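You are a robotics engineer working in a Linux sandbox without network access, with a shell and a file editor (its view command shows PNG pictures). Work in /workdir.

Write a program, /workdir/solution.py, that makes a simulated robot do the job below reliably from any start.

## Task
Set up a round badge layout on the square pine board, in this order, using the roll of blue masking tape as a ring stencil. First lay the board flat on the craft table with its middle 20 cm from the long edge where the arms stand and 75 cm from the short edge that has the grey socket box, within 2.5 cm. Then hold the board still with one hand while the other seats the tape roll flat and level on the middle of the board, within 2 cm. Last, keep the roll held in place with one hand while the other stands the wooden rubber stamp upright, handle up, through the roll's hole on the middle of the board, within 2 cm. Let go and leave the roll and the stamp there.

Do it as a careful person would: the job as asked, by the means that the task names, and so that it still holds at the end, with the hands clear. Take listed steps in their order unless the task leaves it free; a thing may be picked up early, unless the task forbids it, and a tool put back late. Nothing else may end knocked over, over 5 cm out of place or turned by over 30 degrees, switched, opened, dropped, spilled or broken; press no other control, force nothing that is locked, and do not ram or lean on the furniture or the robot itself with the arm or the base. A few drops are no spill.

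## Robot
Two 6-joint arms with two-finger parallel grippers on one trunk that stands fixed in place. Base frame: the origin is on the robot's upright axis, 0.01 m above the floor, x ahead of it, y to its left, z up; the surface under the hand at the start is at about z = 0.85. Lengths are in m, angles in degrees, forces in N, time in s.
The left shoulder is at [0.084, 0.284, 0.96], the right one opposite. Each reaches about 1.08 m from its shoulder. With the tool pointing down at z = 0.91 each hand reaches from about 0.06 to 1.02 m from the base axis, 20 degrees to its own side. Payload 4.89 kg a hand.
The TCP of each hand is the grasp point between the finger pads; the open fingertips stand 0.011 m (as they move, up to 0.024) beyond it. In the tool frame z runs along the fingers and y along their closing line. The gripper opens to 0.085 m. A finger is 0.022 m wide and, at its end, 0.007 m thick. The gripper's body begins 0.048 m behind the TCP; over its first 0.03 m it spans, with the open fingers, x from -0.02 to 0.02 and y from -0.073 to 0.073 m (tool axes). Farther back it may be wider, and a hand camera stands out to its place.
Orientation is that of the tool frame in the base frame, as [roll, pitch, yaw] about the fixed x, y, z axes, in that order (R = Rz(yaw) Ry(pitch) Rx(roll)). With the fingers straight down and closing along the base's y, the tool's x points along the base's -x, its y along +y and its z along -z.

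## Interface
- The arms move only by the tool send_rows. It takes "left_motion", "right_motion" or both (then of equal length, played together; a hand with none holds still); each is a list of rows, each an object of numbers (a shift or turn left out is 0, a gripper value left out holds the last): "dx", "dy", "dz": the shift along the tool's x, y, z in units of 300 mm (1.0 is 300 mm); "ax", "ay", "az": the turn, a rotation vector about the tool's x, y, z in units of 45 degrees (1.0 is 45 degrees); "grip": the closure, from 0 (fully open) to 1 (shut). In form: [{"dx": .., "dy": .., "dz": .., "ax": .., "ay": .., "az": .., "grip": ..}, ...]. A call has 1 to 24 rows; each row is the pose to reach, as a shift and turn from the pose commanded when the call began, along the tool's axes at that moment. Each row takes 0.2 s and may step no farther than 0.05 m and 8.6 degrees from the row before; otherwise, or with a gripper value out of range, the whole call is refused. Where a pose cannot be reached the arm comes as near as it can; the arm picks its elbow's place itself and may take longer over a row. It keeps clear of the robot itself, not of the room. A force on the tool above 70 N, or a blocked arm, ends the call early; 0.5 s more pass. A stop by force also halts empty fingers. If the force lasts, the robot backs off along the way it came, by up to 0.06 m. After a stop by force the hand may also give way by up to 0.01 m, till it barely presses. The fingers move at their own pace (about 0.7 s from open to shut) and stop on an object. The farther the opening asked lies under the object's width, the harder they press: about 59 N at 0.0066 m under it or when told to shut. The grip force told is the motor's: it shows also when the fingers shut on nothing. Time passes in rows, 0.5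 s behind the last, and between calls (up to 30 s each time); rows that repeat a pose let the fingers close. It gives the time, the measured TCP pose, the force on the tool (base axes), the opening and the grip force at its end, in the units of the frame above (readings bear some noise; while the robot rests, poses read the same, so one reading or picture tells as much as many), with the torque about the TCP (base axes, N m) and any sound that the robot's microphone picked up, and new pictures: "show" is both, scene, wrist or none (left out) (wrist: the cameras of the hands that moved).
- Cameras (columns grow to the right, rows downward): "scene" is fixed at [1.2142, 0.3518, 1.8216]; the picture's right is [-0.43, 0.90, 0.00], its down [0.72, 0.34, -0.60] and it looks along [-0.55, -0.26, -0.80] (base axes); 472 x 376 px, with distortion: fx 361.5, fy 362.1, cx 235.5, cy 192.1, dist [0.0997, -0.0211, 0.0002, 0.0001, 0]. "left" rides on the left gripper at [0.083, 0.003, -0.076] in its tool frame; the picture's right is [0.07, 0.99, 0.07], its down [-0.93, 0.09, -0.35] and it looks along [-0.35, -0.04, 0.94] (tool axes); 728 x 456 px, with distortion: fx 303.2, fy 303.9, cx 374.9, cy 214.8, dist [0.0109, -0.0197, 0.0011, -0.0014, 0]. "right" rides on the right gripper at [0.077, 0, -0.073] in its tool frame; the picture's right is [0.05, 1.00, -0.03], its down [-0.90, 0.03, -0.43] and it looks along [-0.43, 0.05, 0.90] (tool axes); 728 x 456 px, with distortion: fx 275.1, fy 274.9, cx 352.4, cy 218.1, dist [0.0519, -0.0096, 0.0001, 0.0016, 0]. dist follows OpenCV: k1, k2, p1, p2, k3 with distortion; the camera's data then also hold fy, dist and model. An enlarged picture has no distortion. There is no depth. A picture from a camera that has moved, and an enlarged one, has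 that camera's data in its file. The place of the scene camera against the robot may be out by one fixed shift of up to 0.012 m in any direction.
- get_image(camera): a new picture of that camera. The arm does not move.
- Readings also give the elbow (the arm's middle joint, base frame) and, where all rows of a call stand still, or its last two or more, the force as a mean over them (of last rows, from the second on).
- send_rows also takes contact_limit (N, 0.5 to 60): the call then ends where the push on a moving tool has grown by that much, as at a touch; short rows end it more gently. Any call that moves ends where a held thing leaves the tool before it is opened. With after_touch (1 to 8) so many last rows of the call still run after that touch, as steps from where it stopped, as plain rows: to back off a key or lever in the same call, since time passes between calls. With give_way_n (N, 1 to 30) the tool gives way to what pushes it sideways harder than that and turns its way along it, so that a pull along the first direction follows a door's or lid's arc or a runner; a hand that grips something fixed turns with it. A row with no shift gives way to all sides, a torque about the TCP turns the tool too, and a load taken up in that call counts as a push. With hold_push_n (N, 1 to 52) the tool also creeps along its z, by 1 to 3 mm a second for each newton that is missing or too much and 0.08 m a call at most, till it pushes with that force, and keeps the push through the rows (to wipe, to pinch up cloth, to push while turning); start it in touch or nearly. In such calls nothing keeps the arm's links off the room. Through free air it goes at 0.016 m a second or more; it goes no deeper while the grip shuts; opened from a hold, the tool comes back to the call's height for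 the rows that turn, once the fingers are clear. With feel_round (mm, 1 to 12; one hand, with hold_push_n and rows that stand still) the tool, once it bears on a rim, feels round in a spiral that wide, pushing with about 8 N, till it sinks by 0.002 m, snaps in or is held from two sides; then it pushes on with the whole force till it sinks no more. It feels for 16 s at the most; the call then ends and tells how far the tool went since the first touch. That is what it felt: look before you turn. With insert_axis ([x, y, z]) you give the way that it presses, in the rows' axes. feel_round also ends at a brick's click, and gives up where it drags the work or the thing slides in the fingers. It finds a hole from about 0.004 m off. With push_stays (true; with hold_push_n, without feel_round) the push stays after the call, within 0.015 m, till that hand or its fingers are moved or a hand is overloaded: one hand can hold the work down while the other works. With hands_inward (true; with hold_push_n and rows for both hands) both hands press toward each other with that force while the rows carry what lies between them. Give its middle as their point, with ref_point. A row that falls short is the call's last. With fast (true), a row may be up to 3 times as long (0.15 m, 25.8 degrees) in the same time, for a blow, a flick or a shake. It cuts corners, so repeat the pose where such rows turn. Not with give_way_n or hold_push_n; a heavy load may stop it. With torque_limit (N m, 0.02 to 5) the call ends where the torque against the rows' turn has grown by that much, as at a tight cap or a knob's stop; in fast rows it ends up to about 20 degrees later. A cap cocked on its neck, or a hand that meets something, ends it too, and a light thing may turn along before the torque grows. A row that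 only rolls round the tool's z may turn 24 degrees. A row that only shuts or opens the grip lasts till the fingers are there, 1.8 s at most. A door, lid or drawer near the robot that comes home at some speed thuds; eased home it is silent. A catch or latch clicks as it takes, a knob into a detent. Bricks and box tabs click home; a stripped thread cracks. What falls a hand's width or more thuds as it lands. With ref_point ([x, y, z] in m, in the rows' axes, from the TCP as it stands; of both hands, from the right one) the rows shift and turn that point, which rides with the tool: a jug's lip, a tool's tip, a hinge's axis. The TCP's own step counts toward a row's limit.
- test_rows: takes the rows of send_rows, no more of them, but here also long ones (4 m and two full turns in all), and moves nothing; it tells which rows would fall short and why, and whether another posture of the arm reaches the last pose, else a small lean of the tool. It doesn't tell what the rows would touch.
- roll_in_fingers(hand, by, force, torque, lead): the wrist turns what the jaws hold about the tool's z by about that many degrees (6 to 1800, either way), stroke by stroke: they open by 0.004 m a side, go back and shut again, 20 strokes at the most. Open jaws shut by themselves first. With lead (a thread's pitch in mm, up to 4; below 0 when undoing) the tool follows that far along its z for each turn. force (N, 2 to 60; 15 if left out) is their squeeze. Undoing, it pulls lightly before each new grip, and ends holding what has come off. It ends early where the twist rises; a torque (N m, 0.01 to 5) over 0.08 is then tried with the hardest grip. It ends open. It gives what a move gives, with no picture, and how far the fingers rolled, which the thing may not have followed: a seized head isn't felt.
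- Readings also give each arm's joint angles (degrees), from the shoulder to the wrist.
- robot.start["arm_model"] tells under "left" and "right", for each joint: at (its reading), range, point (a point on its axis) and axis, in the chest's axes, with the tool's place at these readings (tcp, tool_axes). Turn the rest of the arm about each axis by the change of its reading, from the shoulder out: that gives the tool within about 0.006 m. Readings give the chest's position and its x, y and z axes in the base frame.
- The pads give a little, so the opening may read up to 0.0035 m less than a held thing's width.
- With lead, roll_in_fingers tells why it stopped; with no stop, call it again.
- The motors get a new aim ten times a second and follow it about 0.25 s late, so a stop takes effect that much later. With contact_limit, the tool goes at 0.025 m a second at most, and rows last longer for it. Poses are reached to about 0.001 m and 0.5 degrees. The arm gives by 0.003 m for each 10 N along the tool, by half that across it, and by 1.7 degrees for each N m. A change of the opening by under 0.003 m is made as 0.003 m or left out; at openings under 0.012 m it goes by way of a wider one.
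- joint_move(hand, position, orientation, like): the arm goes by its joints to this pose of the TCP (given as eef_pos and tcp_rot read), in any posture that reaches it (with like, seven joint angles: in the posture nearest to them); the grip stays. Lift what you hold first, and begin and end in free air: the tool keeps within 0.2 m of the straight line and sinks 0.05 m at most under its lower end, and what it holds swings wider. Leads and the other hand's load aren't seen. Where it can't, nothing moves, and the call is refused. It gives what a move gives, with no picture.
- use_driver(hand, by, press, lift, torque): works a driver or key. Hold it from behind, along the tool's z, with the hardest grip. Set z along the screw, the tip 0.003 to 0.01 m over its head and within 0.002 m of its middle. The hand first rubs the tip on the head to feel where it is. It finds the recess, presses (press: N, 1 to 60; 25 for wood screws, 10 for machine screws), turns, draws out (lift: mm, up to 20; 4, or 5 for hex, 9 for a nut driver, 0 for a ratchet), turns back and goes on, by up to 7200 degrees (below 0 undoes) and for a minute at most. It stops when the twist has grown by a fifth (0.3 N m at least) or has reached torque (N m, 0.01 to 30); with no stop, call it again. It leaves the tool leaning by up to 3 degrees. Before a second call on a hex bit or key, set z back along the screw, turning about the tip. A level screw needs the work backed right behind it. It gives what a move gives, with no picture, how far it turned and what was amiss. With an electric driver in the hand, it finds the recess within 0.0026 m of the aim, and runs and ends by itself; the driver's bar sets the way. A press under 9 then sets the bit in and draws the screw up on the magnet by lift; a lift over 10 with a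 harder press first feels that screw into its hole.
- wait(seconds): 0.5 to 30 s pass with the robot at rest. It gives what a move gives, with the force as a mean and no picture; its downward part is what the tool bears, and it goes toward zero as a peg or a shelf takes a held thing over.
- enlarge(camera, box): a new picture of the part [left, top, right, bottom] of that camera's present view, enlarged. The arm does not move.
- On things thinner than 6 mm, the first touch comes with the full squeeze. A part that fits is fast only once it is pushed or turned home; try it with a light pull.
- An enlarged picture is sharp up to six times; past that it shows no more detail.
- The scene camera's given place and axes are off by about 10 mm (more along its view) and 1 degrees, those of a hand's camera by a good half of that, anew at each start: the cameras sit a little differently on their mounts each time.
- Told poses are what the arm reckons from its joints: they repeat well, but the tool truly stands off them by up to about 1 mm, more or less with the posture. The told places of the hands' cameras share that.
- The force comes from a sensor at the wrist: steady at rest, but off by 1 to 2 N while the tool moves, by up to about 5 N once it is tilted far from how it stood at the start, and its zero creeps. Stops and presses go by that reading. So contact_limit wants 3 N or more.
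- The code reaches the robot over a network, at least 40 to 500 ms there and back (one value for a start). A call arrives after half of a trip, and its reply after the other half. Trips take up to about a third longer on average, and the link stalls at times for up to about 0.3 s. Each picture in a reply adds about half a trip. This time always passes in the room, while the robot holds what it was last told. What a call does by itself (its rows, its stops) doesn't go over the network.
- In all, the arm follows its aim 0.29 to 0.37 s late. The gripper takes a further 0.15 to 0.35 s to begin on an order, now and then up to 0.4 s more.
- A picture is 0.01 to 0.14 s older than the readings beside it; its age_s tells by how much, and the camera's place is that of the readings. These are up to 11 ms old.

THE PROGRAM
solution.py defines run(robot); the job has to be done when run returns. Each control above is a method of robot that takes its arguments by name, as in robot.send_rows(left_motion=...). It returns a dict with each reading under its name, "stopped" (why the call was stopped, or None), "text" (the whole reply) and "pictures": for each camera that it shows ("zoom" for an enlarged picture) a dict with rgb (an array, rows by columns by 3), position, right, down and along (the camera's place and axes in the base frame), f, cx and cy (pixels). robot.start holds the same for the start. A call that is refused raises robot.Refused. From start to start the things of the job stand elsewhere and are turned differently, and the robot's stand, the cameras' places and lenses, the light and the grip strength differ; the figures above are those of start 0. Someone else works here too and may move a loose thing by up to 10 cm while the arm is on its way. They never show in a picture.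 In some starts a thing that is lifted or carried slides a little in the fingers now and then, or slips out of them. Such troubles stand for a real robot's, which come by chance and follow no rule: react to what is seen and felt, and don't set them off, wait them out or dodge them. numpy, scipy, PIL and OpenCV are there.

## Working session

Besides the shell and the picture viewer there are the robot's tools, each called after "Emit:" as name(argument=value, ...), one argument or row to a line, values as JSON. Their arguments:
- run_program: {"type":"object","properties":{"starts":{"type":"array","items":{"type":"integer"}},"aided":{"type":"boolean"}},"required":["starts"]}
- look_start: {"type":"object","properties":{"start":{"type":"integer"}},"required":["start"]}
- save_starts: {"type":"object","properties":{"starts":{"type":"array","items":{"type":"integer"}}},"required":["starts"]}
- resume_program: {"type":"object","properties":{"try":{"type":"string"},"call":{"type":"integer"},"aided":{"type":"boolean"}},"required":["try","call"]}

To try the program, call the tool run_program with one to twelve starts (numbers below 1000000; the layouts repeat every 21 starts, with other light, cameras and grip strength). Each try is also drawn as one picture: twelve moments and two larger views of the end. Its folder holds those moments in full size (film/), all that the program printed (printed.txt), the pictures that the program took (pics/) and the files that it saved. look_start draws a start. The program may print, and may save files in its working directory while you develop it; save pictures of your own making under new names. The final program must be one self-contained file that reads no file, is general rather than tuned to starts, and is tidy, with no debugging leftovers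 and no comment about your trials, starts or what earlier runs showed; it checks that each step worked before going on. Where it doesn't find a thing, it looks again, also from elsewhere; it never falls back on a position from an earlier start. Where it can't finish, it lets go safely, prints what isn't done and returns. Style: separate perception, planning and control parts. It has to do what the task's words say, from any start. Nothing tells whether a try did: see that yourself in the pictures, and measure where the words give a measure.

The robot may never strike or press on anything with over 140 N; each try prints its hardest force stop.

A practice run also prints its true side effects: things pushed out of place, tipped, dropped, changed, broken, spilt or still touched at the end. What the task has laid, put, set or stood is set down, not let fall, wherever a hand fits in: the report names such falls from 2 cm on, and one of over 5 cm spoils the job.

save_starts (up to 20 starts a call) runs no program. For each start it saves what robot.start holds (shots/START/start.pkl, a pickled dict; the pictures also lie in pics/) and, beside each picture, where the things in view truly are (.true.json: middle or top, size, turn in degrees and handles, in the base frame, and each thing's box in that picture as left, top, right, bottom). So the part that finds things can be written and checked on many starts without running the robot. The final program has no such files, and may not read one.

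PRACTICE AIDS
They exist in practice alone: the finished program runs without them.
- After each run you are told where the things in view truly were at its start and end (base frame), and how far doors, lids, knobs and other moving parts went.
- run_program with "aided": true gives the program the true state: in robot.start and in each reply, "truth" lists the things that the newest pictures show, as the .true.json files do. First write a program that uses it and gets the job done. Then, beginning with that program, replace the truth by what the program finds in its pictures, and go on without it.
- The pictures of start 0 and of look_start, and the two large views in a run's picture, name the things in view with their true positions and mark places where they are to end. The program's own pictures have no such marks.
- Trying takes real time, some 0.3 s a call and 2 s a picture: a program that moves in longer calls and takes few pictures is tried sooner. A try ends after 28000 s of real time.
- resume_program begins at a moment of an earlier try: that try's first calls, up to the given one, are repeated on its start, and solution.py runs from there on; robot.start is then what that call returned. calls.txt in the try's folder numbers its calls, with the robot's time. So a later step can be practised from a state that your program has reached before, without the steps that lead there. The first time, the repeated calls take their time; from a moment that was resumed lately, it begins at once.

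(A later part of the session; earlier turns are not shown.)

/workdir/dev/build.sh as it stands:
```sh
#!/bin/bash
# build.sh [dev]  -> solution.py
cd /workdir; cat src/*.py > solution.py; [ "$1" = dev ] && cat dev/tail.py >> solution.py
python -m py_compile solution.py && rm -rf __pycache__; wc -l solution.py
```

```bash
cd /workdir && cat src/p1_arm.py src/p2_space.py src/p3_push.py
```

```text
# ======================================================================================
# Planning
# ======================================================================================

LINK_RADIUS = 0.05


class ArmModel:
    """Reach and shape of one arm, in the elbow-up posture in which it works."""

    def __init__(self, start, hand):
        model = start["arm_model"][hand]
        point, axis = np.array(model["point"]), np.array(model["axis"])
        self.base = point[0] + start["chest position"]
        self.upper = length(np.cross(point[3] - point[1], axis[1]))
        self.fore = length(np.cross(point[4] - point[3], axis[1]))
        self.aside = (point[5] - point[0]) @ axis[1]
        self.wrist = abs((point[6] - point[5]) @ axis[5])
        self.tool = abs((model["tcp"] - point[5]) @ axis[6])

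    def _chain(self, poses):
        axes = tool_axes(poses)
        top = poses[:, :3] - self.tool * axes[:, :, 2]
        out = top[:, :2] - self.base[:2]
        swing = bearing(out) - np.degrees(np.arcsin(np.clip(self.aside / length(out), -1, 1)))
        across = at_height(heading(swing + 90), 0)
        link = unit(np.cross(axes[:, :, 2], across))
        wrist = top - self.wrist * link - self.aside * across
        return axes, top, swing, across, link, wrist

    def slack(self, poses):
        """How far each pose lies inside the arm's reach; 10 degrees at the wrist count as 1 cm."""
        axes, _, swing, across, link, wrist = self._chain(poses)
        sideways = np.degrees(np.arcsin((axes[:, :, 2] * across).sum(1)))
        roll = np.degrees(np.arctan2((link * axes[:, :, 1]).sum(1), -(link * axes[:, :, 0]).sum(1)))
        roll = swing - poses[:, 3] + wrapped(roll - swing + poses[:, 3])
        stretch = length(wrist - self.base)
        return np.minimum.reduce([self.upper + self.fore - 0.006 - stretch, stretch - 0.25,
                                  (170 - np.abs(roll)) / 1000, (56 - np.abs(sideways)) / 1000])

    def links(self, poses):
        """Centres (pose, ball, 3) of balls round the wrist and the forearm."""
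        _, top, _, across, link, wrist = self._chain(poses)
        stretch = np.minimum(length(wrist - self.base), self.upper + self.fore)[:, None]
        outward = unit(wrist - self.base)
        along = (stretch ** 2 + self.upper ** 2 - self.fore ** 2) / (2 * stretch)
        rise = np.sqrt(np.maximum(self.upper ** 2 - along ** 2, 0))
        elbow = self.base + along * outward + rise * np.cross(outward, across)
        centres = [top - part * self.wrist * link for part in (0.4, 0.8, 1.2)]
        centres += [wrist + part * self.aside * across for part in (0.7, 0.4, 0.1, -0.15)]
        centres += [wrist + part * (elbow - wrist) for part in (0.12, 0.24, 0.36, 0.5)]
        return np.stack(centres, 1)


NO_LOAD = np.zeros((0, 4))
PARKED = {"left": make_pose((0.52, 0.44), 1.19), "right": make_pose((0.52, -0.44), 1.19)}

# Costs: one is what an extra push is worth, TOUCH_COST what a touch by mistake is.
TOUCH_COST = 10.0


@dataclass
class Hand:
    """One hand as it is, or as it would be: its pose, its opening and balls round its load."""
    name: str
    arm: ArmModel
    pose: np.ndarray
    opening: float
    load: np.ndarray

    def balls(self, poses):
        poses = np.atleast_2d(poses)
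        own = np.vstack([finger_balls(self.opening), BARREL_BALLS, self.load])
        centres = poses[:, None, :3] + own[:, :3] @ tool_axes(poses).transpose(0, 2, 1)
        links = self.arm.links(poses)
        return np.hstack([centres, links]), np.r_[own[:, 3], np.full(links.shape[1], LINK_RADIUS)]

    def parked(self):
        return replace(self, pose=PARKED[self.name], load=NO_LOAD)


def nearer_hand(hands, points):
    return min(hands.values(), key=lambda hand: np.max(length(points - hand.arm.base[:2])))


def crowding(gaps, wanted):
    """Zero where all gaps are as wide as wanted, one at a touch and more for an overlap."""
    return np.maximum(1 - (gaps / wanted).min(-1), 0) ** 2


def pose_cost(scene, hand, other, poses, handled=()):
    """The cost of each pose for coming near things, the other hand or the end of the reach."""
    poses = np.atleast_2d(poses)
    centres, radii = hand.balls(poses)
    wanted = 0.014 + 0.45 * radii
    cost = crowding(scene.clutter_distance(centres) - radii, wanted)
    for kind in {Roll, Stamp} - set(handled):
        cost += crowding(scene.things[kind].distance(centres) - radii, wanted)
    bulky = radii > (0.019 if Table in handled else 0)
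    above = centres[..., 2] - scene.ground(centres[..., :2]) - radii
    cost += crowding(above[:, bulky], wanted[bulky])
    (other_centres,), other_radii = other.balls(other.pose)
    near = (length(centres[:, ::4, None] - other_centres[::4]) < 0.3).any((1, 2))
    apart = (cdist(centres[near].reshape(-1, 3), other_centres) - 1.2 * other_radii).min(1)
    cost[near] += crowding(apart.reshape(-1, len(radii)) - radii, wanted)
    cost += 2 * crowding(hand.arm.slack(poses)[:, None], 0.012)
    return TOUCH_COST * cost


def effort(start, poses):
    """The way from one pose to others; 360 degrees count as 0.5 m."""
    return length((poses - start)[..., :3]) + length((poses - start)[..., 3:]) / 720


def plan_route(scene, hand, other, goal, handled=()):
    """Poses between which straight moves take the hand to the goal, clear of everything."""
    random, parts = np.random.default_rng(0), np.linspace(0, 1, 13)[1:, None]

    def cheapest(routes):
        legs = routes[:, :-1, None] + parts * np.diff(routes, axis=1)[:, :, None]
        costs = pose_cost(scene, hand, other, legs.reshape(-1, 6), handled).reshape(legs.shape[:3])
        ways = effort(routes[:, :-1], routes[:, 1:])
        total = costs.max((1, 2)) + (ways * (1 + 10 * costs.mean(2))).sum(1)
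        return routes[total.argmin()], costs[total.argmin()].max()

    straight = np.array([hand.pose, hand.pose, (hand.pose + goal) / 2, goal, goal])
    routes = [straight]
    for rise, back in product(np.arange(0, 0.3, 0.04), (0, 0.07, 0.15, 0.25)):
        routes.append(straight.copy())
        routes[-1][1:4, 2] = straight[:, 2].max() + rise
        routes[-1][2, 0] -= back
    route, worst = cheapest(np.array(routes))
    unavoidable = pose_cost(scene, hand, other, straight[[0, -1]], handled).max()
    for spread in np.geomspace(1.5, 0.1, 30):
        if worst < 0.2:
            break
        routes = np.repeat([route], 30, 0)
        routes[1:, 1:4] += (spread * random.normal(size=(29, 3, 6)) * [0.07, 0.07, 0.05, 25, 8, 0]
                            * (random.random((29, 3, 1)) < 0.6))
        route, worst = cheapest(routes)
    if worst > max(TOUCH_COST, 1.3 * unavoidable):
        raise Trouble(f"the {hand.name} hand has no free way")
    return route


def plan_look(scene, hand, other, camera, point, distance, tried):
    """A pose for a free view down on the point, other than from the places already tried."""
    angles = np.array(list(product(range(-180, 181, 15), range(-10, 41, 10), (-20, -10, 0, 10, 20))))
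    poses = np.c_[np.zeros(angles.shape), angles]
    axes = tool_axes(poses)
    sights = axes @ camera.sight
    eyes = point - distance * sights
    poses[:, :3] = eyes - axes @ camera.eye
    along = np.linspace(0.03, distance - 0.09, 6)[:, None]
    beam = np.c_[camera.eye + along * camera.sight, 0.2 * along]
    cost = (pose_cost(scene, hand, other, poses) + 6 * length(sights[:, :2]) ** 2
            + 0.1 * pose_cost(scene, replace(hand, load=beam), other, poses, (Roll, Stamp))
            + effort(hand.pose, poses))
    for eye in tried:
        cost += 3 * np.exp(-(length(eyes - eye) / 0.07) ** 2)
    return poses[cost.argmin()]


# The board is pushed by its edge with both open fingers, along arcs on which it cannot
# slide off them: the way may bend so much a metre and slant so much from square to the edge.
MOST_BEND, MOST_SLANT = 150, 11
PUSH_RUN_UP, PUSH_HOVER, PUSH_GAP = 0.014, 0.05, 0.003


@dataclass
class Pushes:
    """Arcs between board poses: where each begins, the way it pushes, its slant, turn and length."""
    start: np.ndarray
    direction: np.ndarray
    slant: np.ndarray
    turn: np.ndarray
    way: np.ndarray

    @classmethod
    def joining(cls, starts, ends):
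        chord, turn = ends[:, :2] - starts[:, :2], wrapped(ends[:, 2] - starts[:, 2], 90)
        slant = wrapped(bearing(chord) - turn / 2 - starts[:, 2], 90)
        return cls(starts[:, :2], bearing(chord) - turn / 2 - slant, slant, turn,
                   length(chord) / np.sinc(turn / 360))

    def along(self, count):
        """The board's middle and the pushing direction at so many points of each arc."""
        parts = np.linspace(0, 1, count)
        turn = self.turn[:, None] * parts
        chord = self.way[:, None] * parts * np.sinc(turn / 360)
        course = heading((self.direction + self.slant)[:, None] + turn / 2)
        return self.start[:, None] + chord[..., None] * course, self.direction[:, None] + turn


def board_cost_map(scene, low, high, cell=0.004, step=3):
    """A function that tells what board poses cost for nearing things or the table's edge."""
    points = [scene.clutter_outlines]
    for kind in (Roll, Stamp):
        if scene.ground(scene.things[kind].xy) == scene.table.z:
            points.append(scene.things[kind].xy + circle(kind.radius, 0)[0][:, :2])
    points, grid = np.vstack(points), plane_grid(low, high, cell)
    gaps = np.array([cKDTree(turned(points, -yaw)).query(turned(grid, -yaw), p=np.inf)[0]
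                     for yaw in range(0, 91, step)]) - BOARD_HALF * scene.things[Board].scale
    costs = (1.2 * crowding(gaps[..., None], 0.015)
             + 3 * crowding(scene.table.local(grid)[..., :1] - 0.05, 0.05))

    def cost(middles, yaws):
        index = [yaws % 90 / step, *np.moveaxis((middles - low) / cell, -1, 0)]
        return ndimage.map_coordinates(costs, index, order=1, mode="nearest")
    return cost


def best_stroke(scene, hands, start, end):
    """The cost, the hand and its poses, fingertips on the table, for one push."""
    push = Pushes.joining(start[None], end[None])
    (middles,), (directions,) = push.along(3 + int(push.way[0] / 0.025))
    behind = BOARD_HALF * scene.things[Board].scale + FINGER_HALF_WIDTH
    # Set the fingers to either side of the line along which the force has to act.
    aside = -np.radians(BOARD_HALF * push.slant[0] + 0.007 * push.turn[0] / push.way[0])
    track = middles + turned([-behind, np.clip(aside, -0.028, 0.028)], directions)
    track = np.vstack([track[0] - PUSH_RUN_UP * heading(directions[0]), track])
    directions = np.r_[directions[0], directions]
    hand = replace(nearer_hand(hands, track), opening=FULL_OPENING)
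    strokes = []
    for half_turns, lean in product(range(-3, 4), (0, 12, 24, -12)):
        yaws = directions + 180 * half_turns
        if np.abs(yaws).max() < 200:
            angles = np.c_[yaws, np.tile([lean * (-1) ** half_turns, 0], (len(yaws), 1))]
            stroke = fingertips_at(at_height(track, scene.table.z), angles, FULL_OPENING)
            strokes.append(np.vstack([stroke, raised(stroke[[0, -1]], PUSH_HOVER)]))
    strokes = np.array(strokes)
    costs = pose_cost(scene, hand, hands[OTHER[hand.name]].parked(), strokes.reshape(-1, 6), (Table,))
    costs = (costs.reshape(strokes.shape[:2]).max(1) + (strokes[:, 0, 4] / 40) ** 2
             + np.abs(strokes[:, 0, 3]) / 2000)
    return costs.min(), hand.name, strokes[costs.argmin(), :-2]


def plan_push(scene, hands):
    """The first of the pushes that best bring the board to its mark: hand, poses and outcome."""
    board, random = scene.things[Board], np.random.default_rng(0)
    low, high = np.minimum(board.xy, scene.mark) - 0.11, np.maximum(board.xy, scene.mark) + 0.11
    board_cost = board_cost_map(scene, low - 0.04, high + 0.04)
    misses = np.vstack([[0, 0], 0.004 * heading(np.arange(30, 360, 90)),
                        0.008 * heading(np.arange(0, 360, 45))])
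    goals = np.array([[*(scene.mark + miss), yaw] for miss in misses
                      for yaw in board.yaw + np.arange(0, 90, 4.5)])
    stops = np.c_[random.uniform(low, high, (900, 2)), random.uniform(0, 90, 900)]
    stops[:150, 2] = board.yaw
    nodes = np.vstack([[*board.xy, board.yaw], goals, stops[board_cost(stops[:, :2], stops[:, 2]) < 3]])
    last = np.arange(1, len(goals) + 1)
    source, target = np.nonzero(~np.eye(len(nodes), dtype=bool))
    pushes = Pushes.joining(nodes[source], nodes[target])
    steady = ((np.abs(pushes.slant) < MOST_SLANT) & (np.abs(pushes.turn) < MOST_BEND * pushes.way)
              & (pushes.way > 0.006) & ~np.isin(source, last))
    source, target = source[steady], target[steady]
    pushes = Pushes.joining(nodes[source], nodes[target])
    swept = board_cost(*pushes.along(16))
    costs = (1 + pushes.way + 0.3 * (pushes.slant / MOST_SLANT) ** 2 + swept.max(1) + swept.mean(1)
             + 0.3 * (pushes.turn / pushes.way / MOST_BEND) ** 2)
    graph = csr_matrix((costs, (source, target)), (len(nodes),) * 2)
    # The hand's cost is only worked out for the pushes of a chain that looks best so far.
    strokes, best, least = {}, None, np.inf
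    for _ in range(400):
        totals, before = dijkstra(graph, indices=0, return_predecessors=True)
        totals = totals[last] + 80 * length(goals[:, :2] - scene.mark)
        total, node = totals.min(), last[totals.argmin()]
        if total >= least - 0.15:
            break
        while node != 0:
            link = before[node], node
            if link not in strokes:
                strokes[link] = best_stroke(scene, hands, *nodes[list(link)])
                graph[link] += strokes[link][0]
                total += strokes[link][0]
            node = before[node]
        if total < least:
            best, least = link, total
    if best is None or strokes[best][0] > 2 * TOUCH_COST:
        raise Trouble("there is no free way to push the board")
    end = nodes[best[1]]
    return *strokes[best][1:], Board(scale=board.scale).placed(end[:2], scene.table.z, end[2])
```

```bash
cd /workdir && cat src/p4_grip.py src/r1_motion.py
```

```text
@dataclass
class Handling:
    """How a thing is taken: the opening before, its width in the grip, the heights to come from."""
    opening: float
    width: float
    empty_hover: float
    loaded_hover: float


HANDLING = {Roll: Handling(0.046, ROLL_OUTER - ROLL_HOLE, 0.075, 0.03),
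            Stamp: Handling(0.058, 2 * KNOB_RADIUS, 0.065, ROLL_HEIGHT + 0.018)}
GRIP_YAWS = np.arange(-200, 201, 10)
GRIP_PITCHES, FALLEN_GRIP_PITCHES = range(-40, 41, 10), (-80, -70, -60, -50, -40, 50, 60, 70, 80)
HOLD_HOVER = 0.045


@dataclass
class Grasp:
    """A thing in a hand: how it stood when the hand had this pose."""
    thing: Thing
    pose: np.ndarray

    def thing_at(self, pose):
        turn = tool_axes(pose) @ tool_axes(self.pose).T
        foot = pose[:3] + turn @ (self.thing.foot - self.pose[:3])
        return replace(self.thing, foot=foot, axes=turn @ self.thing.axes)

    def load(self):
        """Balls round the thing, in the tool frame."""
        centres = self.thing.world(self.thing.balls[:, :3])
        return np.c_[(centres - self.pose[:3]) @ tool_axes(self.pose), self.thing.balls[:, 3]]

    def set_down_pose(self, foot, yaw):
        """The pose with this yaw in which the thing stands level at foot."""
        own_yaw, pitch, roll = tool_angles(self.thing.axes.T @ tool_axes(self.pose))
        offset = rotation([yaw - own_yaw, 0, 0]) @ self.thing.axes.T @ (self.pose[:3] - self.thing.foot)
        return np.r_[foot + offset, yaw, pitch, roll]


def grip_poses(thing, pitch):
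    """Poses, pitched so much against the thing, that hold the stamp's knob or the roll's wall."""
    angles = np.array([[yaw - round(thing.yaw, -1), pitch, 0] for yaw in GRIP_YAWS], float)
    along = tool_axes(np.c_[angles, angles])[:, :, 2]
    if isinstance(thing, Stamp):
        own = np.c_[Stamp.knob - 0.006 * along, angles]
    else:
        to_wall = (ROLL_OUTER + ROLL_HOLE) / 2 * heading(angles[:, 0] + 90)
        tips = [at_height(side * to_wall + 0.01 * along[:, :2], 0.003) for side in (1, -1)]
        own = np.vstack([fingertips_at(points, angles, HANDLING[Roll].width) for points in tips])
    poses = np.c_[thing.world(own[:, :3]), tool_angles(thing.axes @ tool_axes(own))]
    yaws = np.resize(GRIP_YAWS, len(poses))
    poses[:, 3] = yaws + wrapped(poses[:, 3] - yaws)
    return poses


def plan_transfers(scene, hand, other, kind, foot):
    """Ways to take the thing and set it down level at foot, best first: cost, pick and place."""
    thing, handling = scene.things[kind], HANDLING[kind]
    hand = replace(hand, opening=handling.opening)

    def costs(poses):
        both = np.vstack([poses, raised(poses, handling.empty_hover)])
        return (pose_cost(scene, hand, other, both, (Table, kind)).reshape(2, -1).max(0)
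                + (length(poses[:, 4:]) / 60) ** 2)

    ways = []
    for pitch in GRIP_PITCHES if thing.tilt < 50 else FALLEN_GRIP_PITCHES:
        picks, places = grip_poses(thing, pitch), grip_poses(kind(foot, scale=thing.scale), pitch)
        just_clear = at_height(picks[:, :2], scene.ground(picks[:, :2]) + 0.002)
        too_low = fingertips_at(just_clear, picks[:, 3:], handling.width)[:, 2] - picks[:, 2]
        too_low = np.maximum(too_low, 0)
        picks[:, 2] += too_low
        taking = costs(picks) + 0.3 * effort(hand.pose, picks) + (too_low / 0.006) ** 4
        if kind is Stamp:
            # The fingers centre the block along their closing line; its length needs that most.
            taking += (tool_axes(picks)[:, :, 1] @ thing.axes[:, 1]) ** 2
        setting = costs(places) + 5 * length(places[:, :3] - hand.arm.base)
        side = np.arange(len(picks)) // len(GRIP_YAWS)
        total = taking[:, None] + setting + np.abs(picks[:, None, 3] - places[:, 3]) / 300
        total[side[:, None] != side] = np.inf
        ways += zip(total.min(0), picks[total.argmin(0)], places)
    return sorted((way for way in ways if way[0] < 3 * TOUCH_COST), key=lambda way: way[0])


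def hold_poses(thing):
    """Poses in which the shut fingertips bear on the thing's rim and lean away from its middle."""
    poses = []
    for yaw, lean, side in product(range(-195, 196, 15), (12, 22, 32, 42), (1, -1)):
        outward = heading(yaw - 90 * side - thing.yaw)
        if isinstance(thing, Board):
            to_rim = min((BOARD_HALF - 0.018) / np.abs(outward).max(), 0.1)
            point = at_height(to_rim * outward, BOARD_HEIGHT)
        else:
            point = at_height((ROLL_OUTER - 0.011) * outward, ROLL_HEIGHT)
        poses.append([*thing.world(point), yaw, 0, side * lean])
    return fingertips_at(*np.hsplit(np.array(poses), 2), 0)


def plan_teamwork(scene, hands, kind, held, foot):
    """The hand that brings a thing to foot, the hand that holds the one there, and its pose."""
    poses, best, least = hold_poses(scene.things[held]), None, 4 * TOUCH_COST
    both = np.vstack([poses, raised(poses, HOLD_HOVER)])
    nearer, handling = nearer_hand(hands, scene.things[kind].xy), HANDLING[kind]
    for worker, crossing in ((nearer, 0), (hands[OTHER[nearer.name]], TOUCH_COST / 2)):
        holder = hands[OTHER[worker.name]]
        for cost, pick, place in plan_transfers(scene, worker, holder.parked(), kind, foot)[:40]:
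            if crossing + cost >= least:
                break
            at_work = [replace(worker, pose=pose, opening=handling.opening) for pose in (pick, place)]
            at_work.append(replace(worker, pose=raised(place, handling.loaded_hover),
                                   opening=handling.width, load=Grasp(kind(foot), place).load()))
            holding = [pose_cost(scene, replace(holder, opening=0), other, both, (Table, held))
                       for other in at_work]
            totals = (crossing + cost + np.reshape(holding, (-1, len(poses))).max(0)
                      + (poses[:, 5] / 60) ** 2 + 0.5 * effort(holder.pose, poses))
            if totals.min() < least:
                best, least = (worker, holder, poses[totals.argmin()]), totals.min()
    if best is None:
        raise Trouble(f"there is no room for the hands at the {kind.name} and the {held.name}")
    return best


def plan_free_spot(scene, near):
    """A place on the table with room round it."""
    spots = scene.table.place(plane_grid((0.07, 0.1), (0.22, 1.4), 0.02)).reshape(-1, 2)
    points = at_height(spots, scene.table.z + MAP_HEIGHTS[0])
    gaps = np.c_[scene.clutter_distance(points), scene.things[Board].distance(points)]
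    return at_height(spots[(3 * crowding(gaps, 0.13) + length(spots - near)).argmin()], scene.table.z)


# ======================================================================================
# Control
# ======================================================================================

MOST_ROWS, ROW_SHIFT, ROW_TURN = 24, 0.3, 45
FREE_STEP, CARRY_STEP, GUARDED_STEP, FEELING_STEP = 0.035, 0.02, 0.005, 0.0015
LIGHT_TOUCH = 4.5


class Arms:
    """Moves the hands and keeps their state up to date."""

    def __init__(self, robot):
        self.robot, self.reading = robot, robot.start
        self.hands = {name: Hand(name, ArmModel(robot.start, name), np.zeros(6), 0.0, NO_LOAD)
                      for name in HANDS}
        self.read(robot.start)

    def read(self, reading):
        self.reading = reading
        for name, hand in self.hands.items():
            pose = pose_from_reading(reading, name)
            pose[3] = hand.pose[3] + wrapped(pose[3] - hand.pose[3])
            hand.pose, hand.opening = pose, np.clip(reading[f"{name}_width"], 0, FULL_OPENING)

    def upward_force(self, hand):
        return self.reading[f"{hand.name}_ft_force"][2]

    def play(self, paths, opening=None, **options):
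        """Send each named hand through its poses; why it was stopped, or None."""
        for first in range(0, max(map(len, paths.values())), MOST_ROWS):
            motions = {}
            for name, path in paths.items():
                start, poses = self.hands[name].pose, path[first:first + MOST_ROWS]
                shifts = (poses[:, :3] - start[:3]) @ tool_axes(start) / ROW_SHIFT
                turns = Rotation.from_matrix(tool_axes(start).T @ tool_axes(poses))
                values = np.c_[shifts, turns.as_rotvec(degrees=True) / ROW_TURN].tolist()
                grip = {} if opening is None else {"grip": float(1 - opening / FULL_OPENING)}
                motions[f"{name}_motion"] = [dict(zip(("dx", "dy", "dz", "ax", "ay", "az"), row), **grip)
                                             for row in values]
            try:
                self.read(self.robot.send_rows(**motions, **options))
            except self.robot.Refused as refusal:
                raise Trouble(f"a move was refused: {refusal}") from refusal
            if self.reading["stopped"]:
                return self.reading["stopped"]
            for name, path in paths.items():
                miss = self.hands[name].pose - path[:first + MOST_ROWS][-1]
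                if "hold_push_n" not in options and (length(miss[:3]) > 0.012 or length(miss[3:]) > 2):
                    return f"the {name} hand fell short"
        return None

    def move(self, hand, poses, step=FREE_STEP, **options):
        path = between(np.vstack([hand.pose, poses]), step)
        return self.play({hand.name: np.vstack([path, path[-1]])}, **options)

    def move_both(self, poses):
        starts = np.array([self.hands[name].pose for name in HANDS])
        count = max(len(between(pair, FREE_STEP)) for pair in np.stack([starts, poses], 1))
        parts = np.r_[np.arange(1, count + 1) / count, 1][:, None]
        return self.play({name: start + parts * (end - start)
                          for name, start, end in zip(HANDS, starts, poses)})

    def stay(self, hand, rows, **options):
        return self.play({hand.name: np.tile(hand.pose, (rows, 1))}, **options)

    def set_opening(self, hand, opening):
        if abs(hand.opening - opening) > 0.003:
            self.stay(hand, 3, opening=opening)

    def lower(self, hand, pose, beyond):
        """Go down to the pose and so far beyond; how far above it a touch came, or None."""
        slowly = between(np.array([raised(pose, 0.007), raised(pose, -beyond)]), FEELING_STEP)
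        path = np.vstack([between(np.array([hand.pose, raised(pose, hand.pose[2] - pose[2]),
                                            raised(pose, 0.007)]), GUARDED_STEP), slowly])
        if self.play({hand.name: path}, contact_limit=LIGHT_TOUCH):
            return hand.pose[2] - pose[2]
        return None

    def lift(self, hand, by):
        return self.move(hand, raised(hand.pose, by), 0.01)

    def picture(self, hand):
        picture = self.robot.get_image(camera=hand.name)["pictures"][hand.name]
        view = View(picture, hand.name, hand.pose, hand.opening)
        other = self.hands[OTHER[hand.name]]
        (centres,), radii = other.balls(other.pose)
        view.hide(centres, radii + 0.004)
        return view
```

```bash
cd /workdir && cat src/r2_job.py; cat dev/tail.py dev/inject.py
```

```text
# Poses of the left and the right hand that show the table's near half from all sides.
SURVEY = np.array([
    [[0.66, 0.76, 1.20, -15, 5, 0], [0.66, -0.02, 1.20, -15, 5, 0]],
    [[0.62, 0.55, 1.20, 0, 0, 0], [0.62, -0.15, 1.20, 0, 0, 0]],
    [[0.64, 0.33, 1.20, 0, 10, 0], [0.64, -0.35, 1.20, 0, 10, 0]],
    [[0.62, 0.10, 1.20, 10, -8, 0], [0.62, -0.58, 1.20, 10, -8, 0]],
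    [[0.75, 0.05, 1.19, 70, 15, -10], [0.75, -0.65, 1.19, 60, 10, -10]],
    [[0.88, 0.10, 1.19, 125, 30, -10], [0.90, -0.60, 1.19, 120, 25, -10]],
    [[0.93, 0.33, 1.19, 135, 30, -10], [0.93, -0.35, 1.19, 140, 30, -10]],
    [[0.85, 0.58, 1.19, 90, 10, -18], [0.86, -0.15, 1.19, 110, 15, -22]],
    [[0.76, 0.45, 1.19, 20, 0, 0], [0.76, -0.30, 1.19, 20, 0, 0]],
])
SURVEY_SHIFTS = np.array([[0, 0], [-0.05, 0.07], [-0.04, -0.09]])
LOOK_DISTANCE = {Board: 0.29, Roll: 0.2, Stamp: 0.22}
HOLDING_FORCE, JAM_FORCE = 8, 15
MOST_ROUNDS = 10


class Job:
    """The steps of the job; each checks its own outcome."""

    def __init__(self, robot):
        self.arms = Arms(robot)
        self.hands = self.arms.hands
        self.scene, self.cameras = None, {}
        self.steps = {Board: self.lay_board, Roll: self.seat_roll, Stamp: self.stand_stamp}
        self.done = set()

    def other(self, hand):
        return self.hands[OTHER[hand.name]]

    # Getting about

    def travel(self, hand, goal, carried=()):
        route = plan_route(self.scene, hand, self.other(hand), goal, carried)
        stopped = self.arms.move(hand, route[1:], CARRY_STEP if carried else FREE_STEP)
        if stopped:
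            raise Trouble(stopped)

    def park(self, hand):
        if effort(hand.pose, PARKED[hand.name]) > 0.02:
            self.travel(hand, PARKED[hand.name])

    # Looking

    def sweep(self, shift):
        """Views of both hands' cameras from high above everything on the table."""
        self.arms.move_both([make_pose(self.hands[name].pose, SURVEY[0, 0, 2]) for name in HANDS])
        views = []
        for poses in SURVEY + make_pose(shift, 0):
            self.arms.move_both(poses)
            views += [self.arms.picture(hand) for hand in self.hands.values()]
        return views

    def survey(self):
        for shift in SURVEY_SHIFTS:
            views = self.sweep(shift)
            self.cameras = {name: Camera([view for view in views if view.hand == name]) for name in HANDS}
            table = find_table(views, self.cameras["right"].features)
            if table is None or not shows_socket_box(views, table):
                continue
            things = {kind: find_level(likely_places(kind(), views, WORKSPACE, table.z), views)
                      for kind in self.steps}
            if all(things.values()):
                self.scene = Scene(table, things, height_map(views, table, things[Board]))
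                return
        raise Trouble("the table's corner, the board, the roll or the stamp was not found")

    def view(self, hand):
        view = self.arms.picture(hand)
        self.cameras[hand.name].adjust(view)
        return view

    def locate(self, hand, kind):
        """Measure where the thing is now; look from other places until it is found."""
        views = []
        for farther, within in ((0, 0.04), (0.08, 0.14), (0.08, 0.2), (0.12, 0.3), (0.12, 0.3)):
            self.travel(hand, plan_look(self.scene, hand, self.other(hand), self.cameras[hand.name],
                                        self.scene.things[kind].foot, LOOK_DISTANCE[kind] + farther,
                                        [view.place for view in views]))
            views.append(self.view(hand))
            if (self.scene.update(kind, views[-1:], within)
                    or len(views) > 1 and self.scene.update(kind, views, within)):
                return self.scene.things[kind]
        raise Trouble(f"the {kind.name} was not found again")

    def check(self, hand, kind):
        self.locate(hand, kind)
        if not self.scene.in_place(kind):
            raise Trouble(f"the {kind.name} is not in its place")

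    def review(self):
        """With the hands clear, see where all things are and which steps still hold."""
        for kind in self.steps:
            hand = nearer_hand(self.hands, self.scene.things[kind].xy)
            self.park(self.other(hand))
            self.locate(hand, kind)
            if not self.scene.in_place(kind):
                self.done.discard(kind)

    # Step 1: the board

    def push_board(self):
        """Make one push toward the mark; returns the hand that made it."""
        name, stroke, outcome = plan_push(self.scene, self.hands)
        hand = self.hands[name]
        self.park(self.other(hand))
        self.arms.set_opening(hand, FULL_OPENING)
        self.travel(hand, raised(stroke[0], PUSH_HOVER))
        touch = self.arms.lower(hand, stroke[0], 0.005) or 0.0
        if touch < BOARD_HEIGHT / 2:
            stroke = raised(stroke, touch + PUSH_GAP)
            self.arms.move(hand, stroke[0])
            if not self.scene.contradicts(Board, self.view(hand)):
                self.arms.move(hand, stroke[1:], 0.02, contact_limit=JAM_FORCE)
                self.scene.things[Board] = outcome
                self.arms.move(hand, hand.pose + make_pose(0.008 * unit(stroke[-2, :2] - stroke[-1, :2]), 0.002))
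        self.arms.lift(hand, PUSH_HOVER)
        return hand

    def lay_board(self):
        for _ in range(10):
            if length(self.scene.things[Board].xy - self.scene.mark) < 0.55 * BOARD_TOLERANCE:
                return
            self.locate(self.push_board(), Board)
        raise Trouble("the board does not come to its mark")

    # Holding and carrying

    @contextmanager
    def holding(self, hand, kind, pose):
        """Keep the thing pressed down at its rim, with shut fingers in this pose."""
        self.park(self.other(hand))
        self.arms.set_opening(hand, 0)
        self.travel(hand, raised(pose, HOLD_HOVER))
        least_force = self.arms.upward_force(hand) + HOLDING_FORCE / 3
        try:
            touch = self.arms.lower(hand, pose, 0.007)
            if touch is None or touch > 0.007 or self.scene.contradicts(kind, self.view(hand)):
                raise Trouble(f"the {kind.name} is not under the holding hand")
            self.arms.stay(hand, 5, hold_push_n=HOLDING_FORCE, push_stays=True,
                           insert_axis=(-tool_axes(hand.pose)[2]).tolist())
            if self.arms.upward_force(hand) < least_force:
                raise Trouble(f"the {kind.name} is not held")
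            yield
            if self.arms.upward_force(hand) < least_force:
                raise Trouble(f"the hold on the {kind.name} was lost")
        finally:
            self.arms.lift(hand, 0.025)

    def take(self, hand, kind, foot):
        """Grip the thing; returns the grasp and the yaw with which to set it down at foot."""
        handling = HANDLING[kind]
        self.arms.set_opening(hand, handling.opening)
        for _ in range(6):
            expected = self.scene.things[kind]
            ways = plan_transfers(self.scene, hand, self.other(hand), kind, foot)
            if not ways:
                break
            _, pick, place = ways[0]
            self.travel(hand, raised(pick, handling.empty_hover))
            if not self.scene.update(kind, [self.view(hand)], 0.12):
                self.locate(hand, kind)
                continue
            thing = self.scene.things[kind]
            if length(thing.foot - expected.foot) > 0.007:
                continue
            pick[:3] += thing.world(kind.grip_centre) - expected.world(kind.grip_centre)
            touch = self.arms.lower(hand, pick, 0) or 0.0
            if touch < BOARD_HEIGHT and not self.scene.contradicts(kind, self.view(hand)):
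                if touch:
                    self.arms.lift(hand, 0.003)
                self.arms.set_opening(hand, 0)
                if abs(hand.opening - handling.width) < 0.007:
                    return Grasp(thing, hand.pose), place[3]
                self.arms.set_opening(hand, handling.opening)
            self.arms.move(hand, raised(pick, handling.empty_hover), CARRY_STEP)
        raise Trouble(f"the {kind.name} could not be gripped")

    def sight_grasp(self, hand, grasp):
        """The grasp as the cameras near it show it now, since things slide in the fingers."""
        expected = grasp.thing_at(hand.pose)
        views = [self.view(each) for each in self.hands.values()
                 if length(each.pose[:3] - expected.foot) < 0.2]
        if sum(share_in_sight(expected, view) for view in views) < 0.35:
            return grasp
        pads = hand.pose[:3] + 0.008 * tool_axes(hand.pose)[:, 2]
        seen = best_supported(fit_outline(expected, views, IN_HAND, reach, pads)
                              for reach in (0.005, 0.012, 0.025))
        if seen is None:
            raise Trouble(f"the {expected.name} has turned in the fingers")
        return Grasp(seen, hand.pose)

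    def set_down(self, hand, kind, grasp, foot, yaw):
        """Carry the gripped thing over foot and lower it till it bears there."""
        handling = HANDLING[kind]

        def check_grip():
            if hand.opening < handling.width / 2:
                raise Trouble(f"the {kind.name} slipped out of the fingers")

        def hover():
            check_grip()
            hand.load = grasp.load()
            self.travel(hand, raised(grasp.set_down_pose(foot, yaw), handling.loaded_hover), (kind,))
            check_grip()

        for again in range(3):
            self.arms.lift(hand, 0.03)
            hover()
            seen = self.sight_grasp(hand, grasp)
            if again or length(seen.thing_at(hand.pose).foot - grasp.thing_at(hand.pose).foot) > 0.004:
                grasp = seen
                hover()
            touch = self.arms.lower(hand, grasp.set_down_pose(foot, yaw), 0.012)
            check_grip()
            if touch is not None and -0.008 < touch < 0.012:
                return
        raise Trouble(f"the {kind.name} does not come down on the board")

    def bring(self, hand, kind, foot):
        """Fetch the thing, set it down at foot, or else where it was, and let go of it."""
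        handling = HANDLING[kind]
        grasp, yaw = self.take(hand, kind, foot)
        try:
            self.set_down(hand, kind, grasp, foot, yaw)
        except Trouble:
            if hand.opening > handling.width / 2:
                with suppress(Trouble):
                    self.travel(hand, raised(grasp.pose, handling.loaded_hover), (kind,))
                self.arms.lower(hand, raised(hand.pose, grasp.pose[2] - hand.pose[2]), 0.02)
            raise
        finally:
            thing = grasp.thing_at(hand.pose)
            self.scene.things[kind] = kind().placed(thing.xy, self.scene.ground(thing.xy), thing.yaw)
            self.arms.set_opening(hand, handling.opening)
            hand.load = NO_LOAD
            self.arms.lift(hand, handling.empty_hover)

    # Steps 2 and 3: the roll and the stamp

    def seat_roll(self):
        middle = self.scene.board_middle
        worker, holder, pose = plan_teamwork(self.scene, self.hands, Roll, Board, middle)
        with self.holding(holder, Board, pose):
            self.bring(worker, Roll, middle)
            self.check(worker, Roll)

    def right_stamp(self):
        """Stand a stamp that has fallen over on a free place of the table."""
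        hand = nearer_hand(self.hands, self.scene.things[Stamp].xy)
        self.park(self.other(hand))
        self.bring(hand, Stamp, plan_free_spot(self.scene, self.scene.things[Stamp].xy))
        if self.locate(hand, Stamp).tilt > MOST_TILT:
            raise Trouble("the stamp has fallen over again")

    def stand_stamp(self):
        if self.scene.things[Stamp].tilt > 4 * MOST_TILT:
            self.right_stamp()
        hole = self.scene.things[Roll].foot
        worker, holder, pose = plan_teamwork(self.scene, self.hands, Stamp, Roll, hole)
        with self.holding(holder, Roll, pose):
            self.check(worker, Roll)
            self.bring(worker, Stamp, self.scene.things[Roll].foot)
            self.check(worker, Stamp)

    # The whole job

    def undone(self):
        return [kind for kind in self.steps if kind not in self.done]

    def work(self):
        """Do the steps in their order; after a setback and at the end, review them all."""
        self.survey()
        for round_number in range(MOST_ROUNDS):
            try:
                if round_number:
                    self.review()
                    if not self.undone():
                        return
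                for kind in self.undone():
                    self.steps[kind]()
                    self.done.add(kind)
            except Trouble as trouble:
                print(f"Setback: {trouble}.")
        raise Trouble("there were too many setbacks")

    def withdraw(self):
        if self.scene:
            for hand in sorted(self.hands.values(), key=lambda hand: -hand.pose[2]):
                with suppress(Trouble):
                    self.park(hand)


def run(robot):
    job = Job(robot)
    try:
        job.work()
        print("Done: the board is on its mark, with the tape roll and the stamp on its middle.")
    except Trouble as trouble:
        missing = ", ".join(f"placing the {kind.name}" for kind in job.undone())
        print(f"Not done: {missing or 'the last check'}, because {trouble}.")
    job.withdraw()


# ---- development only ----
import pickle as _pk, traceback as _tb, time as _tm
_L=open('log.txt','w');_V=[];_T={};_N={Board:'square pine plaque',Roll:'masking tape',Stamp:'rubber stamp'};_J=[];_C=[0];_U=[]
np.set_printoptions(suppress=True,precision=3,linewidth=200)
def _log(*a): print(*a,file=_L,flush=True)
class _R:
    def __init__(s,r): s.r=r;s.start=r.start;s.Refused=r.Refused
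    def __getattr__(s,n):
        def f(**k):
            r=getattr(s.r,n)(**k);_C[0]+=1
            for t in r.get('truth') or []: _T[t['name']]=dict(t,call=_C[0])
            hs=[h for h in HANDS if h+'_motion' in k]
            if len(hs)==1:
                h=hs[0];o={a:b for a,b in k.items() if 'motion' not in a and a!='insert_axis'}
                _log(f"  #{_C[0]} t{r['time_s']} {h[0]} n{len(k[h+'_motion'])} g{k[h+'_motion'][0].get('grip','')!s:.4} {o or ''} {pose_from_reading(r,h)} w{r[h+'_width']} F{r[h+'_ft_force']} T{r[h+'_ft_torque']} oF{r[OTHER[h]+'_ft_force'][2]} {r['stopped'] or ''}")
            return r
        return f
def _err(k,q):
    t=_T.get(_N[k])
    s=f'{k.name} {q.foot} yaw {q.yaw:.0f} s{q.scale:.3f} q{q.support:.2f}'
    if t: s+=f" T{q.tilt:.0f} err {((q.world([0,0,{Board:.006,Roll:.0125,Stamp:.039}[k]])-t['centre'])*1000).round(1)} {0 if k is Roll else wrapped(q.yaw-t['yaw'],90 if k is Board else 180):.0f}d tilt {t.get('tilt')} age {_C[0]-t['call']}"
    return s
def _wrap(c,n,after=None):
    g=getattr(c,n)
    def f(s,*a,**k):
        if not after: _log(n,*[getattr(x,'name','') for x in a])
        try: r=g(s,*a,**k)
        except Trouble as e: _log('TROUBLE in',n,e);raise
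        if after: after(s,r,*a)
        return r
    setattr(c,n,f)
for _n in ('survey','lay_board','push_board','seat_roll','stand_stamp','holding','take','set_down','review','locate','park'): _wrap(Job,_n)
def _upd(s,r,k,v,*a):
    _log(f'SEE v{len(_V)-1}',_err(k,s.things[k]) if r else k.name+' NOT FOUND');_U.append((len(_V)-1,k.__name__,r,s.things[k].__dict__.copy()))
_wrap(Scene,'update',_upd)
_wrap(Scene,'contradicts',lambda s,r,k,v:_log(f'CONTRA v{len(_V)-1}',r,_err(k,s.things[k])))
_wrap(Scene,'__init__',lambda s,r,t,th,H:(_J.append((t.__dict__.copy(),{k.__name__:q.__dict__.copy() for k,q in th.items()},H)),_log('SCENE',t,'mark',s.mark,*[_err(k,q) for k,q in th.items()])))
_wrap(Arms,'lower',lambda s,r,*a:_log('TOUCH',r and round(r*1000,1)))
_wrap(View,'__init__',lambda s,r,p,h,pose,o:_V.append((s,p,dict(_T),_C[0])))
_sg=Job.sight_grasp
def _sight(s,hand,grasp):
    e=grasp.thing_at(hand.pose);g=_sg(s,hand,grasp);k=Roll if isinstance(e,Roll) else Stamp
    if 'truth' in s.arms.robot.start: s.arms.robot.get_image(camera='scene')
    q=g.thing_at(hand.pose);t=_T.get(_N[k]);m=[0,0,.0125 if k is Roll else .039]
    _G.append((len(_V)-2,k.__name__,e.__dict__.copy(),hand.name,hand.pose,t,_C[0]))
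    _log(f'INHAND v{len(_V)-2} {k.name} used {g is not grasp} q{q.support:.2f} shift {((q.foot-e.foot)*1000).round(1)} tilt {q.tilt:.1f}',f"err {((q.world(m)-t['centre'])*1000).round(1)} blind {((e.world(m)-t['centre'])*1000).round(1)} truetilt {t.get('tilt')} age {_C[0]-t['call']}" if t else '')
    return g
Job.sight_grasp=_sight;_G=[]
_pr=plan_route
def plan_route(scene,hand,other,goal,handled=()):
    r=_pr(scene,hand,other,goal,handled);c=pose_cost(scene,hand,other,between(r,.01),handled)
    if c.max()>1: _log(f'ROUTE cost {c[0]:.1f} max {c.max():.1f} end {c[-1]:.1f}')
    return r
_run=run
def run(robot):
    t=_tm.process_time()
    try: _run(_R(robot))
    finally:
        _log('cpu',_tm.process_time()-t)
        _pk.dump(dict(views=[dict(picture=p,hand=v.hand,pose=v.pose,opening=v.opening,place=v.place,axes=v.axes,paper=v.paper,depth=cv2.imencode(".png",np.clip(v.free_depth*250,0,255).astype("u1"))[1],truth=t,call=c) for v,p,t,c in _V],scene=_J,updates=_U,grasps=_G,start={k:v for k,v in robot.start.items() if k!='pictures'}),open('dbg.pkl','wb'))

_sd=Job.set_down;_once=[]
def _drop(s,hand,kind,grasp,foot,yaw):
    if kind is _KIND and not _once:
        _once.append(1);rng=np.random.default_rng(int(abs(s.arms.robot.start['left_eef_pos'][0])*1e4)+_SEED)
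        s.arms.lift(hand,.03);hand.load=grasp.load()
        p=raised(grasp.set_down_pose(foot,yaw+rng.uniform(-25,25)),HANDLING[kind].loaded_hover);d=rng.uniform(*_RANGE)
        p[:2]+=d*unit(grasp.pose[:2]-p[:2]);s.travel(hand,p,(kind,));_log('INJECT',round(d,3))
        s.arms.set_opening(hand,hand.opening+.01);s.arms.set_opening(hand,HANDLING[kind].opening);s.arms.lift(hand,.03);s.arms.set_opening(hand,0)
        raise Trouble('injected')
    return _sd(s,hand,kind,grasp,foot,yaw)
Job.set_down=_drop
```

```bash
cd /workdir && dev/build.sh && cat dev/lib.py dev/edit.py dev/lg.sh dev/ev.sh dev/t_inhand.py; ls runs; cp -r src dev/src_v2
```

```text
1647 solution.py
import glob,pickle,sys,time
sys.path.insert(0,'/workdir/dev')
for f in sorted(glob.glob('/workdir/src/*.py')): exec(compile(open(f).read(),f,'exec'))
from truth import truth,frame
from sheet import sheet
np.set_printoptions(suppress=True,precision=4,linewidth=200)
def tr(i):
    T={}
    for k in range(i%21+84,-1,-21):
        if k<100: T.update(truth(k))
    return T
def load_survey(i):
    R=pickle.load(open(sorted(glob.glob(f'/workdir/runs/*_start{i}/survey.pkl'))[-1],'rb'))
    return {h:[View(r['pictures'][h],h,pose_from_reading(r,h),r[h+'_width']) for r in R if h in r['pictures']] for h in HANDS}
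def cal_survey(i):
    V=load_survey(i);M,P=pickle.load(open(f'/workdir/dev/cal{i}.pkl','rb'))
    for h in HANDS:
        for v in V[h]: v.correct(M[h])
    return V,P
def overlay(q,v,half=None,size=260):
    c=v.project(q.world([0,0,.03 if isinstance(q,Stamp) else .01]))[0]
    half=half or (q.radius+.025)*v.focal[0]/length(q.foot-v.place)*1.2
    k=size/2/half;M=np.array([[k,0,size/2-k*c[0]],[0,k,size/2-k*c[1]]],float)
    im=v.rgb[...,::-1].copy();im[v.free_depth<length(q.foot-v.place)*.8,0]=120
    im=cv2.warpAffine(im,M,(size,size),flags=cv2.INTER_CUBIC)
    p,n,o,s=measure_edges(q,v,.003)
    for a,oo,ss in zip(v.project(p)[0]@M[:,:2]+M[:,2],o,s):
        cv2.circle(im,tuple(a.round().astype(int)),1,(0,0,255) if ss<.6 else (0,255,0) if abs(oo)<.002 else (255,0,255),-1)
    return im
def start_view(i,h):
    d=pickle.load(open(f'/workdir/shots/{i}/start.pkl','rb'));T=tr(i)
    v=View(d['pictures'][h],h,pose_from_reading(d,h),.085);O,U,W,a=frame(T);tb=Table(O,np.degrees(a),T['table front strip']['top'][2])
    balance(v,at_height(tb.place(plane_grid((.02,.02),(.3,1.4),.01)),tb.z));return v,tb,T
ALL=[0,1,2,3,4,5,6,7,8,9,10,11,12,14,15,17,19,20,28,37,39,42,43,53,55,71,88]
def load_scene(i):
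    tb,th,c=pickle.load(open(f'/workdir/dev/scene{i}.pkl','rb'))
    st=pickle.load(open(f'/workdir/shots/{i}/start.pkl','rb'))
    return Scene(tb,th,c),{h:Hand(h,ArmModel(st,h),PARKED[h],.085,NO_LOAD) for h in HANDS}
class Top:
    def __init__(s,sc,k=420,lo=(.45,-.7),hi=(1.1,.75)):
        s.k=k;s.lo=np.array(lo);g=plane_grid(lo,hi,1/k);H=((sc.distances==0)*(np.arange(sc.distances.shape[2])+1)*.01).max(-1)
        ix=((g-WORKSPACE[0])/MAP_CELL).round().astype(int);H=H[ix[...,0],ix[...,1]]
        s.im=cv2.applyColorMap((H/.26*255).astype('u1'),cv2.COLORMAP_TURBO);s.im[H==0]=255;s.im[(sc.table.local(g)<0).any(-1)]=225
    def px(s,p): return ((np.asarray(p)[...,:2]-s.lo)*s.k)[...,::-1].round().astype(np.int32)
    def line(s,p,c,t=1): cv2.polylines(s.im,[s.px(p)],False,c,t)
    def ball(s,p,r,c): cv2.circle(s.im,tuple(int(v) for v in s.px(p)),int(r*s.k),c,1)
    def thing(s,q,c):
        if isinstance(q,Board): s.line(q.world(at_height(q.corners,0)),c)
        elif isinstance(q,Roll): s.ball(q.xy,.056,c);s.ball(q.xy,.038,c)
        else: s.line(q.world(at_height(np.sign(Board.corners)*BLOCK_HALF,0)),c)
    def hand(s,h,pose,c):
        C,R=h.balls(pose)
        for p,r in list(zip(C[0],R))[:30]: s.ball(p,r,c)
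def dbg(run):
    D=pickle.load(open(f'/workdir/runs/{run}/dbg.pkl','rb'))
    def view(k):
        d=D['views'][k];v=View(d['picture'],d['hand'],d['pose'],d['opening']);v.place,v.axes=d['place'],d['axes']
        if d['paper'] is not None: v.balance(d['paper'])
        z=cv2.imdecode(d['depth'],0) if 'depth' in d else 255-255*np.unpackbits(d['hidden'],axis=1)[:,:v.rgb.shape[1]];v.free_depth=np.float32(np.where(z==255,np.inf,z/250));v.truth=d['truth'];v.call=d['call'];return v
    D['view']=view;return D
def ends(run):
    f=cv2.imread(f'/workdir/runs/{run}/film.png');return f[600:]
def dbg_scene(D):
    t,th,H=D['scene'][0];return Scene(Table(**t),{globals()[k]:globals()[k](**q) for k,q in th.items()},H),{h:Hand(h,ArmModel(D['start'],h),PARKED[h],.085,NO_LOAD) for h in HANDS}
def show(items,size=300,cols=6):
    """items: (run, view, kind, [half]) -> crop with the scene's thing at that time"""
    ims=[];C={}
    for r,k,n,*half in items:
        D=C.setdefault(r,None) or dbg(r);C[r]=D;U=[u for u in D['updates'] if u[1]==n and u[0]<=k];G=[g for g in D['grasps'] if g[0] in (k,k-1) and g[1]==n]
        q=globals()[n](**(G[0][2] if G and not any(u[0]==k for u in U) else U[-1][3]));v=D['view'](k)
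        ims.append(overlay(q,v,size=size,half=half[0] if half else None))
    sheet(ims,'/workdir/view/a.png',cols,1,[f'{i[0][9:]}:{i[1]}' for i in items])
def sub(path,old,new):
    path='/workdir/'+path;s=open(path).read();assert s.count(old)==1,(path,old,s.count(old));open(path,'w').write(s.replace(old,new))
#!/bin/bash
# lg.sh run_start pattern
sed -e 's/  */ /g' -e 's/stopped in row/STOP/' -e 's/(.* hand): the force on.*//' -e "s/{'contact_limit': \([0-9.]*\)}/CL\1/" -e 's/, /,/g' /workdir/runs/$1/log.txt | cut -c1-190
#!/bin/bash
# ev.sh run_start : events from the first trouble on
/workdir/dev/lg.sh $1 | awk '/left the t|INJECT|TROUBLE/{f=1} f' | grep -E '^(SEE|CONTRA.*True|TOUCH [-0-9]|INHAND|INJECT|TROUBLE|ROUTE cost [0-9.]* max ([5-9]|[0-9][0-9]))|left the t' | grep -vE 'SEE v[0-9]* board|TROUBLE in (stand_stamp|seat_roll|review)' | sed -e 's/ age 0//' -e 's/; the commanded.*//' -e 's/ T\[.*\] oF/ oF/' | cut -c1-130 | uniq
from lib import *
def cases(runs):
    for r in runs:
        D=dbg(r)
        for k,n,e,h,pose,t,call in D['grasps']:
            V=[D['view'](k),D['view'](k+1)];V.sort(key=lambda v:v.hand!=h)
            yield r,k,globals()[n](**e),pose,V,(t if t and t['call']==call else None)
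if __name__=='__main__':
  ims=[]
  for r,k,e,pose,V,t in cases([f'016_start{i}' for i in (2,7,10,14,8,3)]):
    if isinstance(e,Roll): continue
    pads=pose[:3]+.008*tool_axes(pose)[:,2];s=f'{r[9:]} {k} sight {[round(share_in_sight(e,v),2).item() for v in V]}'
    for vs in (V[:1],V[1:],V):
        f=fit_outline(e,vs,IN_HAND,.005,pads);s+=f' | q{f.support:.2f} {((f.foot-e.foot)*1000).round(1)} t{f.tilt:.1f}'
    print(s);ims+=[overlay(e,v,size=300,half=150) for v in V]
  sheet(ims,'/workdir/view/a.png',6,1)
002_start1
004_start1
005_start0
005_start10
005_start4
005_start9
006_start1
007_start22
008_start0
008_start1
008_start10
008_start11
008_start2
008_start3
008_start4
008_start5
008_start6
008_start7
008_start8
008_start9
012_start14
012_start28
012_start37
012_start39
012_start42
012_start43
012_start53
012_start55
012_start71
012_start88
013_start12
013_start15
013_start17
013_start19
013_start20
014_start1
014_start5
015_start0
015_start1
015_start10
015_start11
015_start14
015_start2
015_start3
015_start4
015_start6
015_start7
015_start8
015_start9
016_start10
016_start14
016_start2
016_start3
016_start7
016_start8
017_start100
017_start101
017_start102
017_start103
017_start104
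017_start105
017_start106
017_start107
018_start0
```

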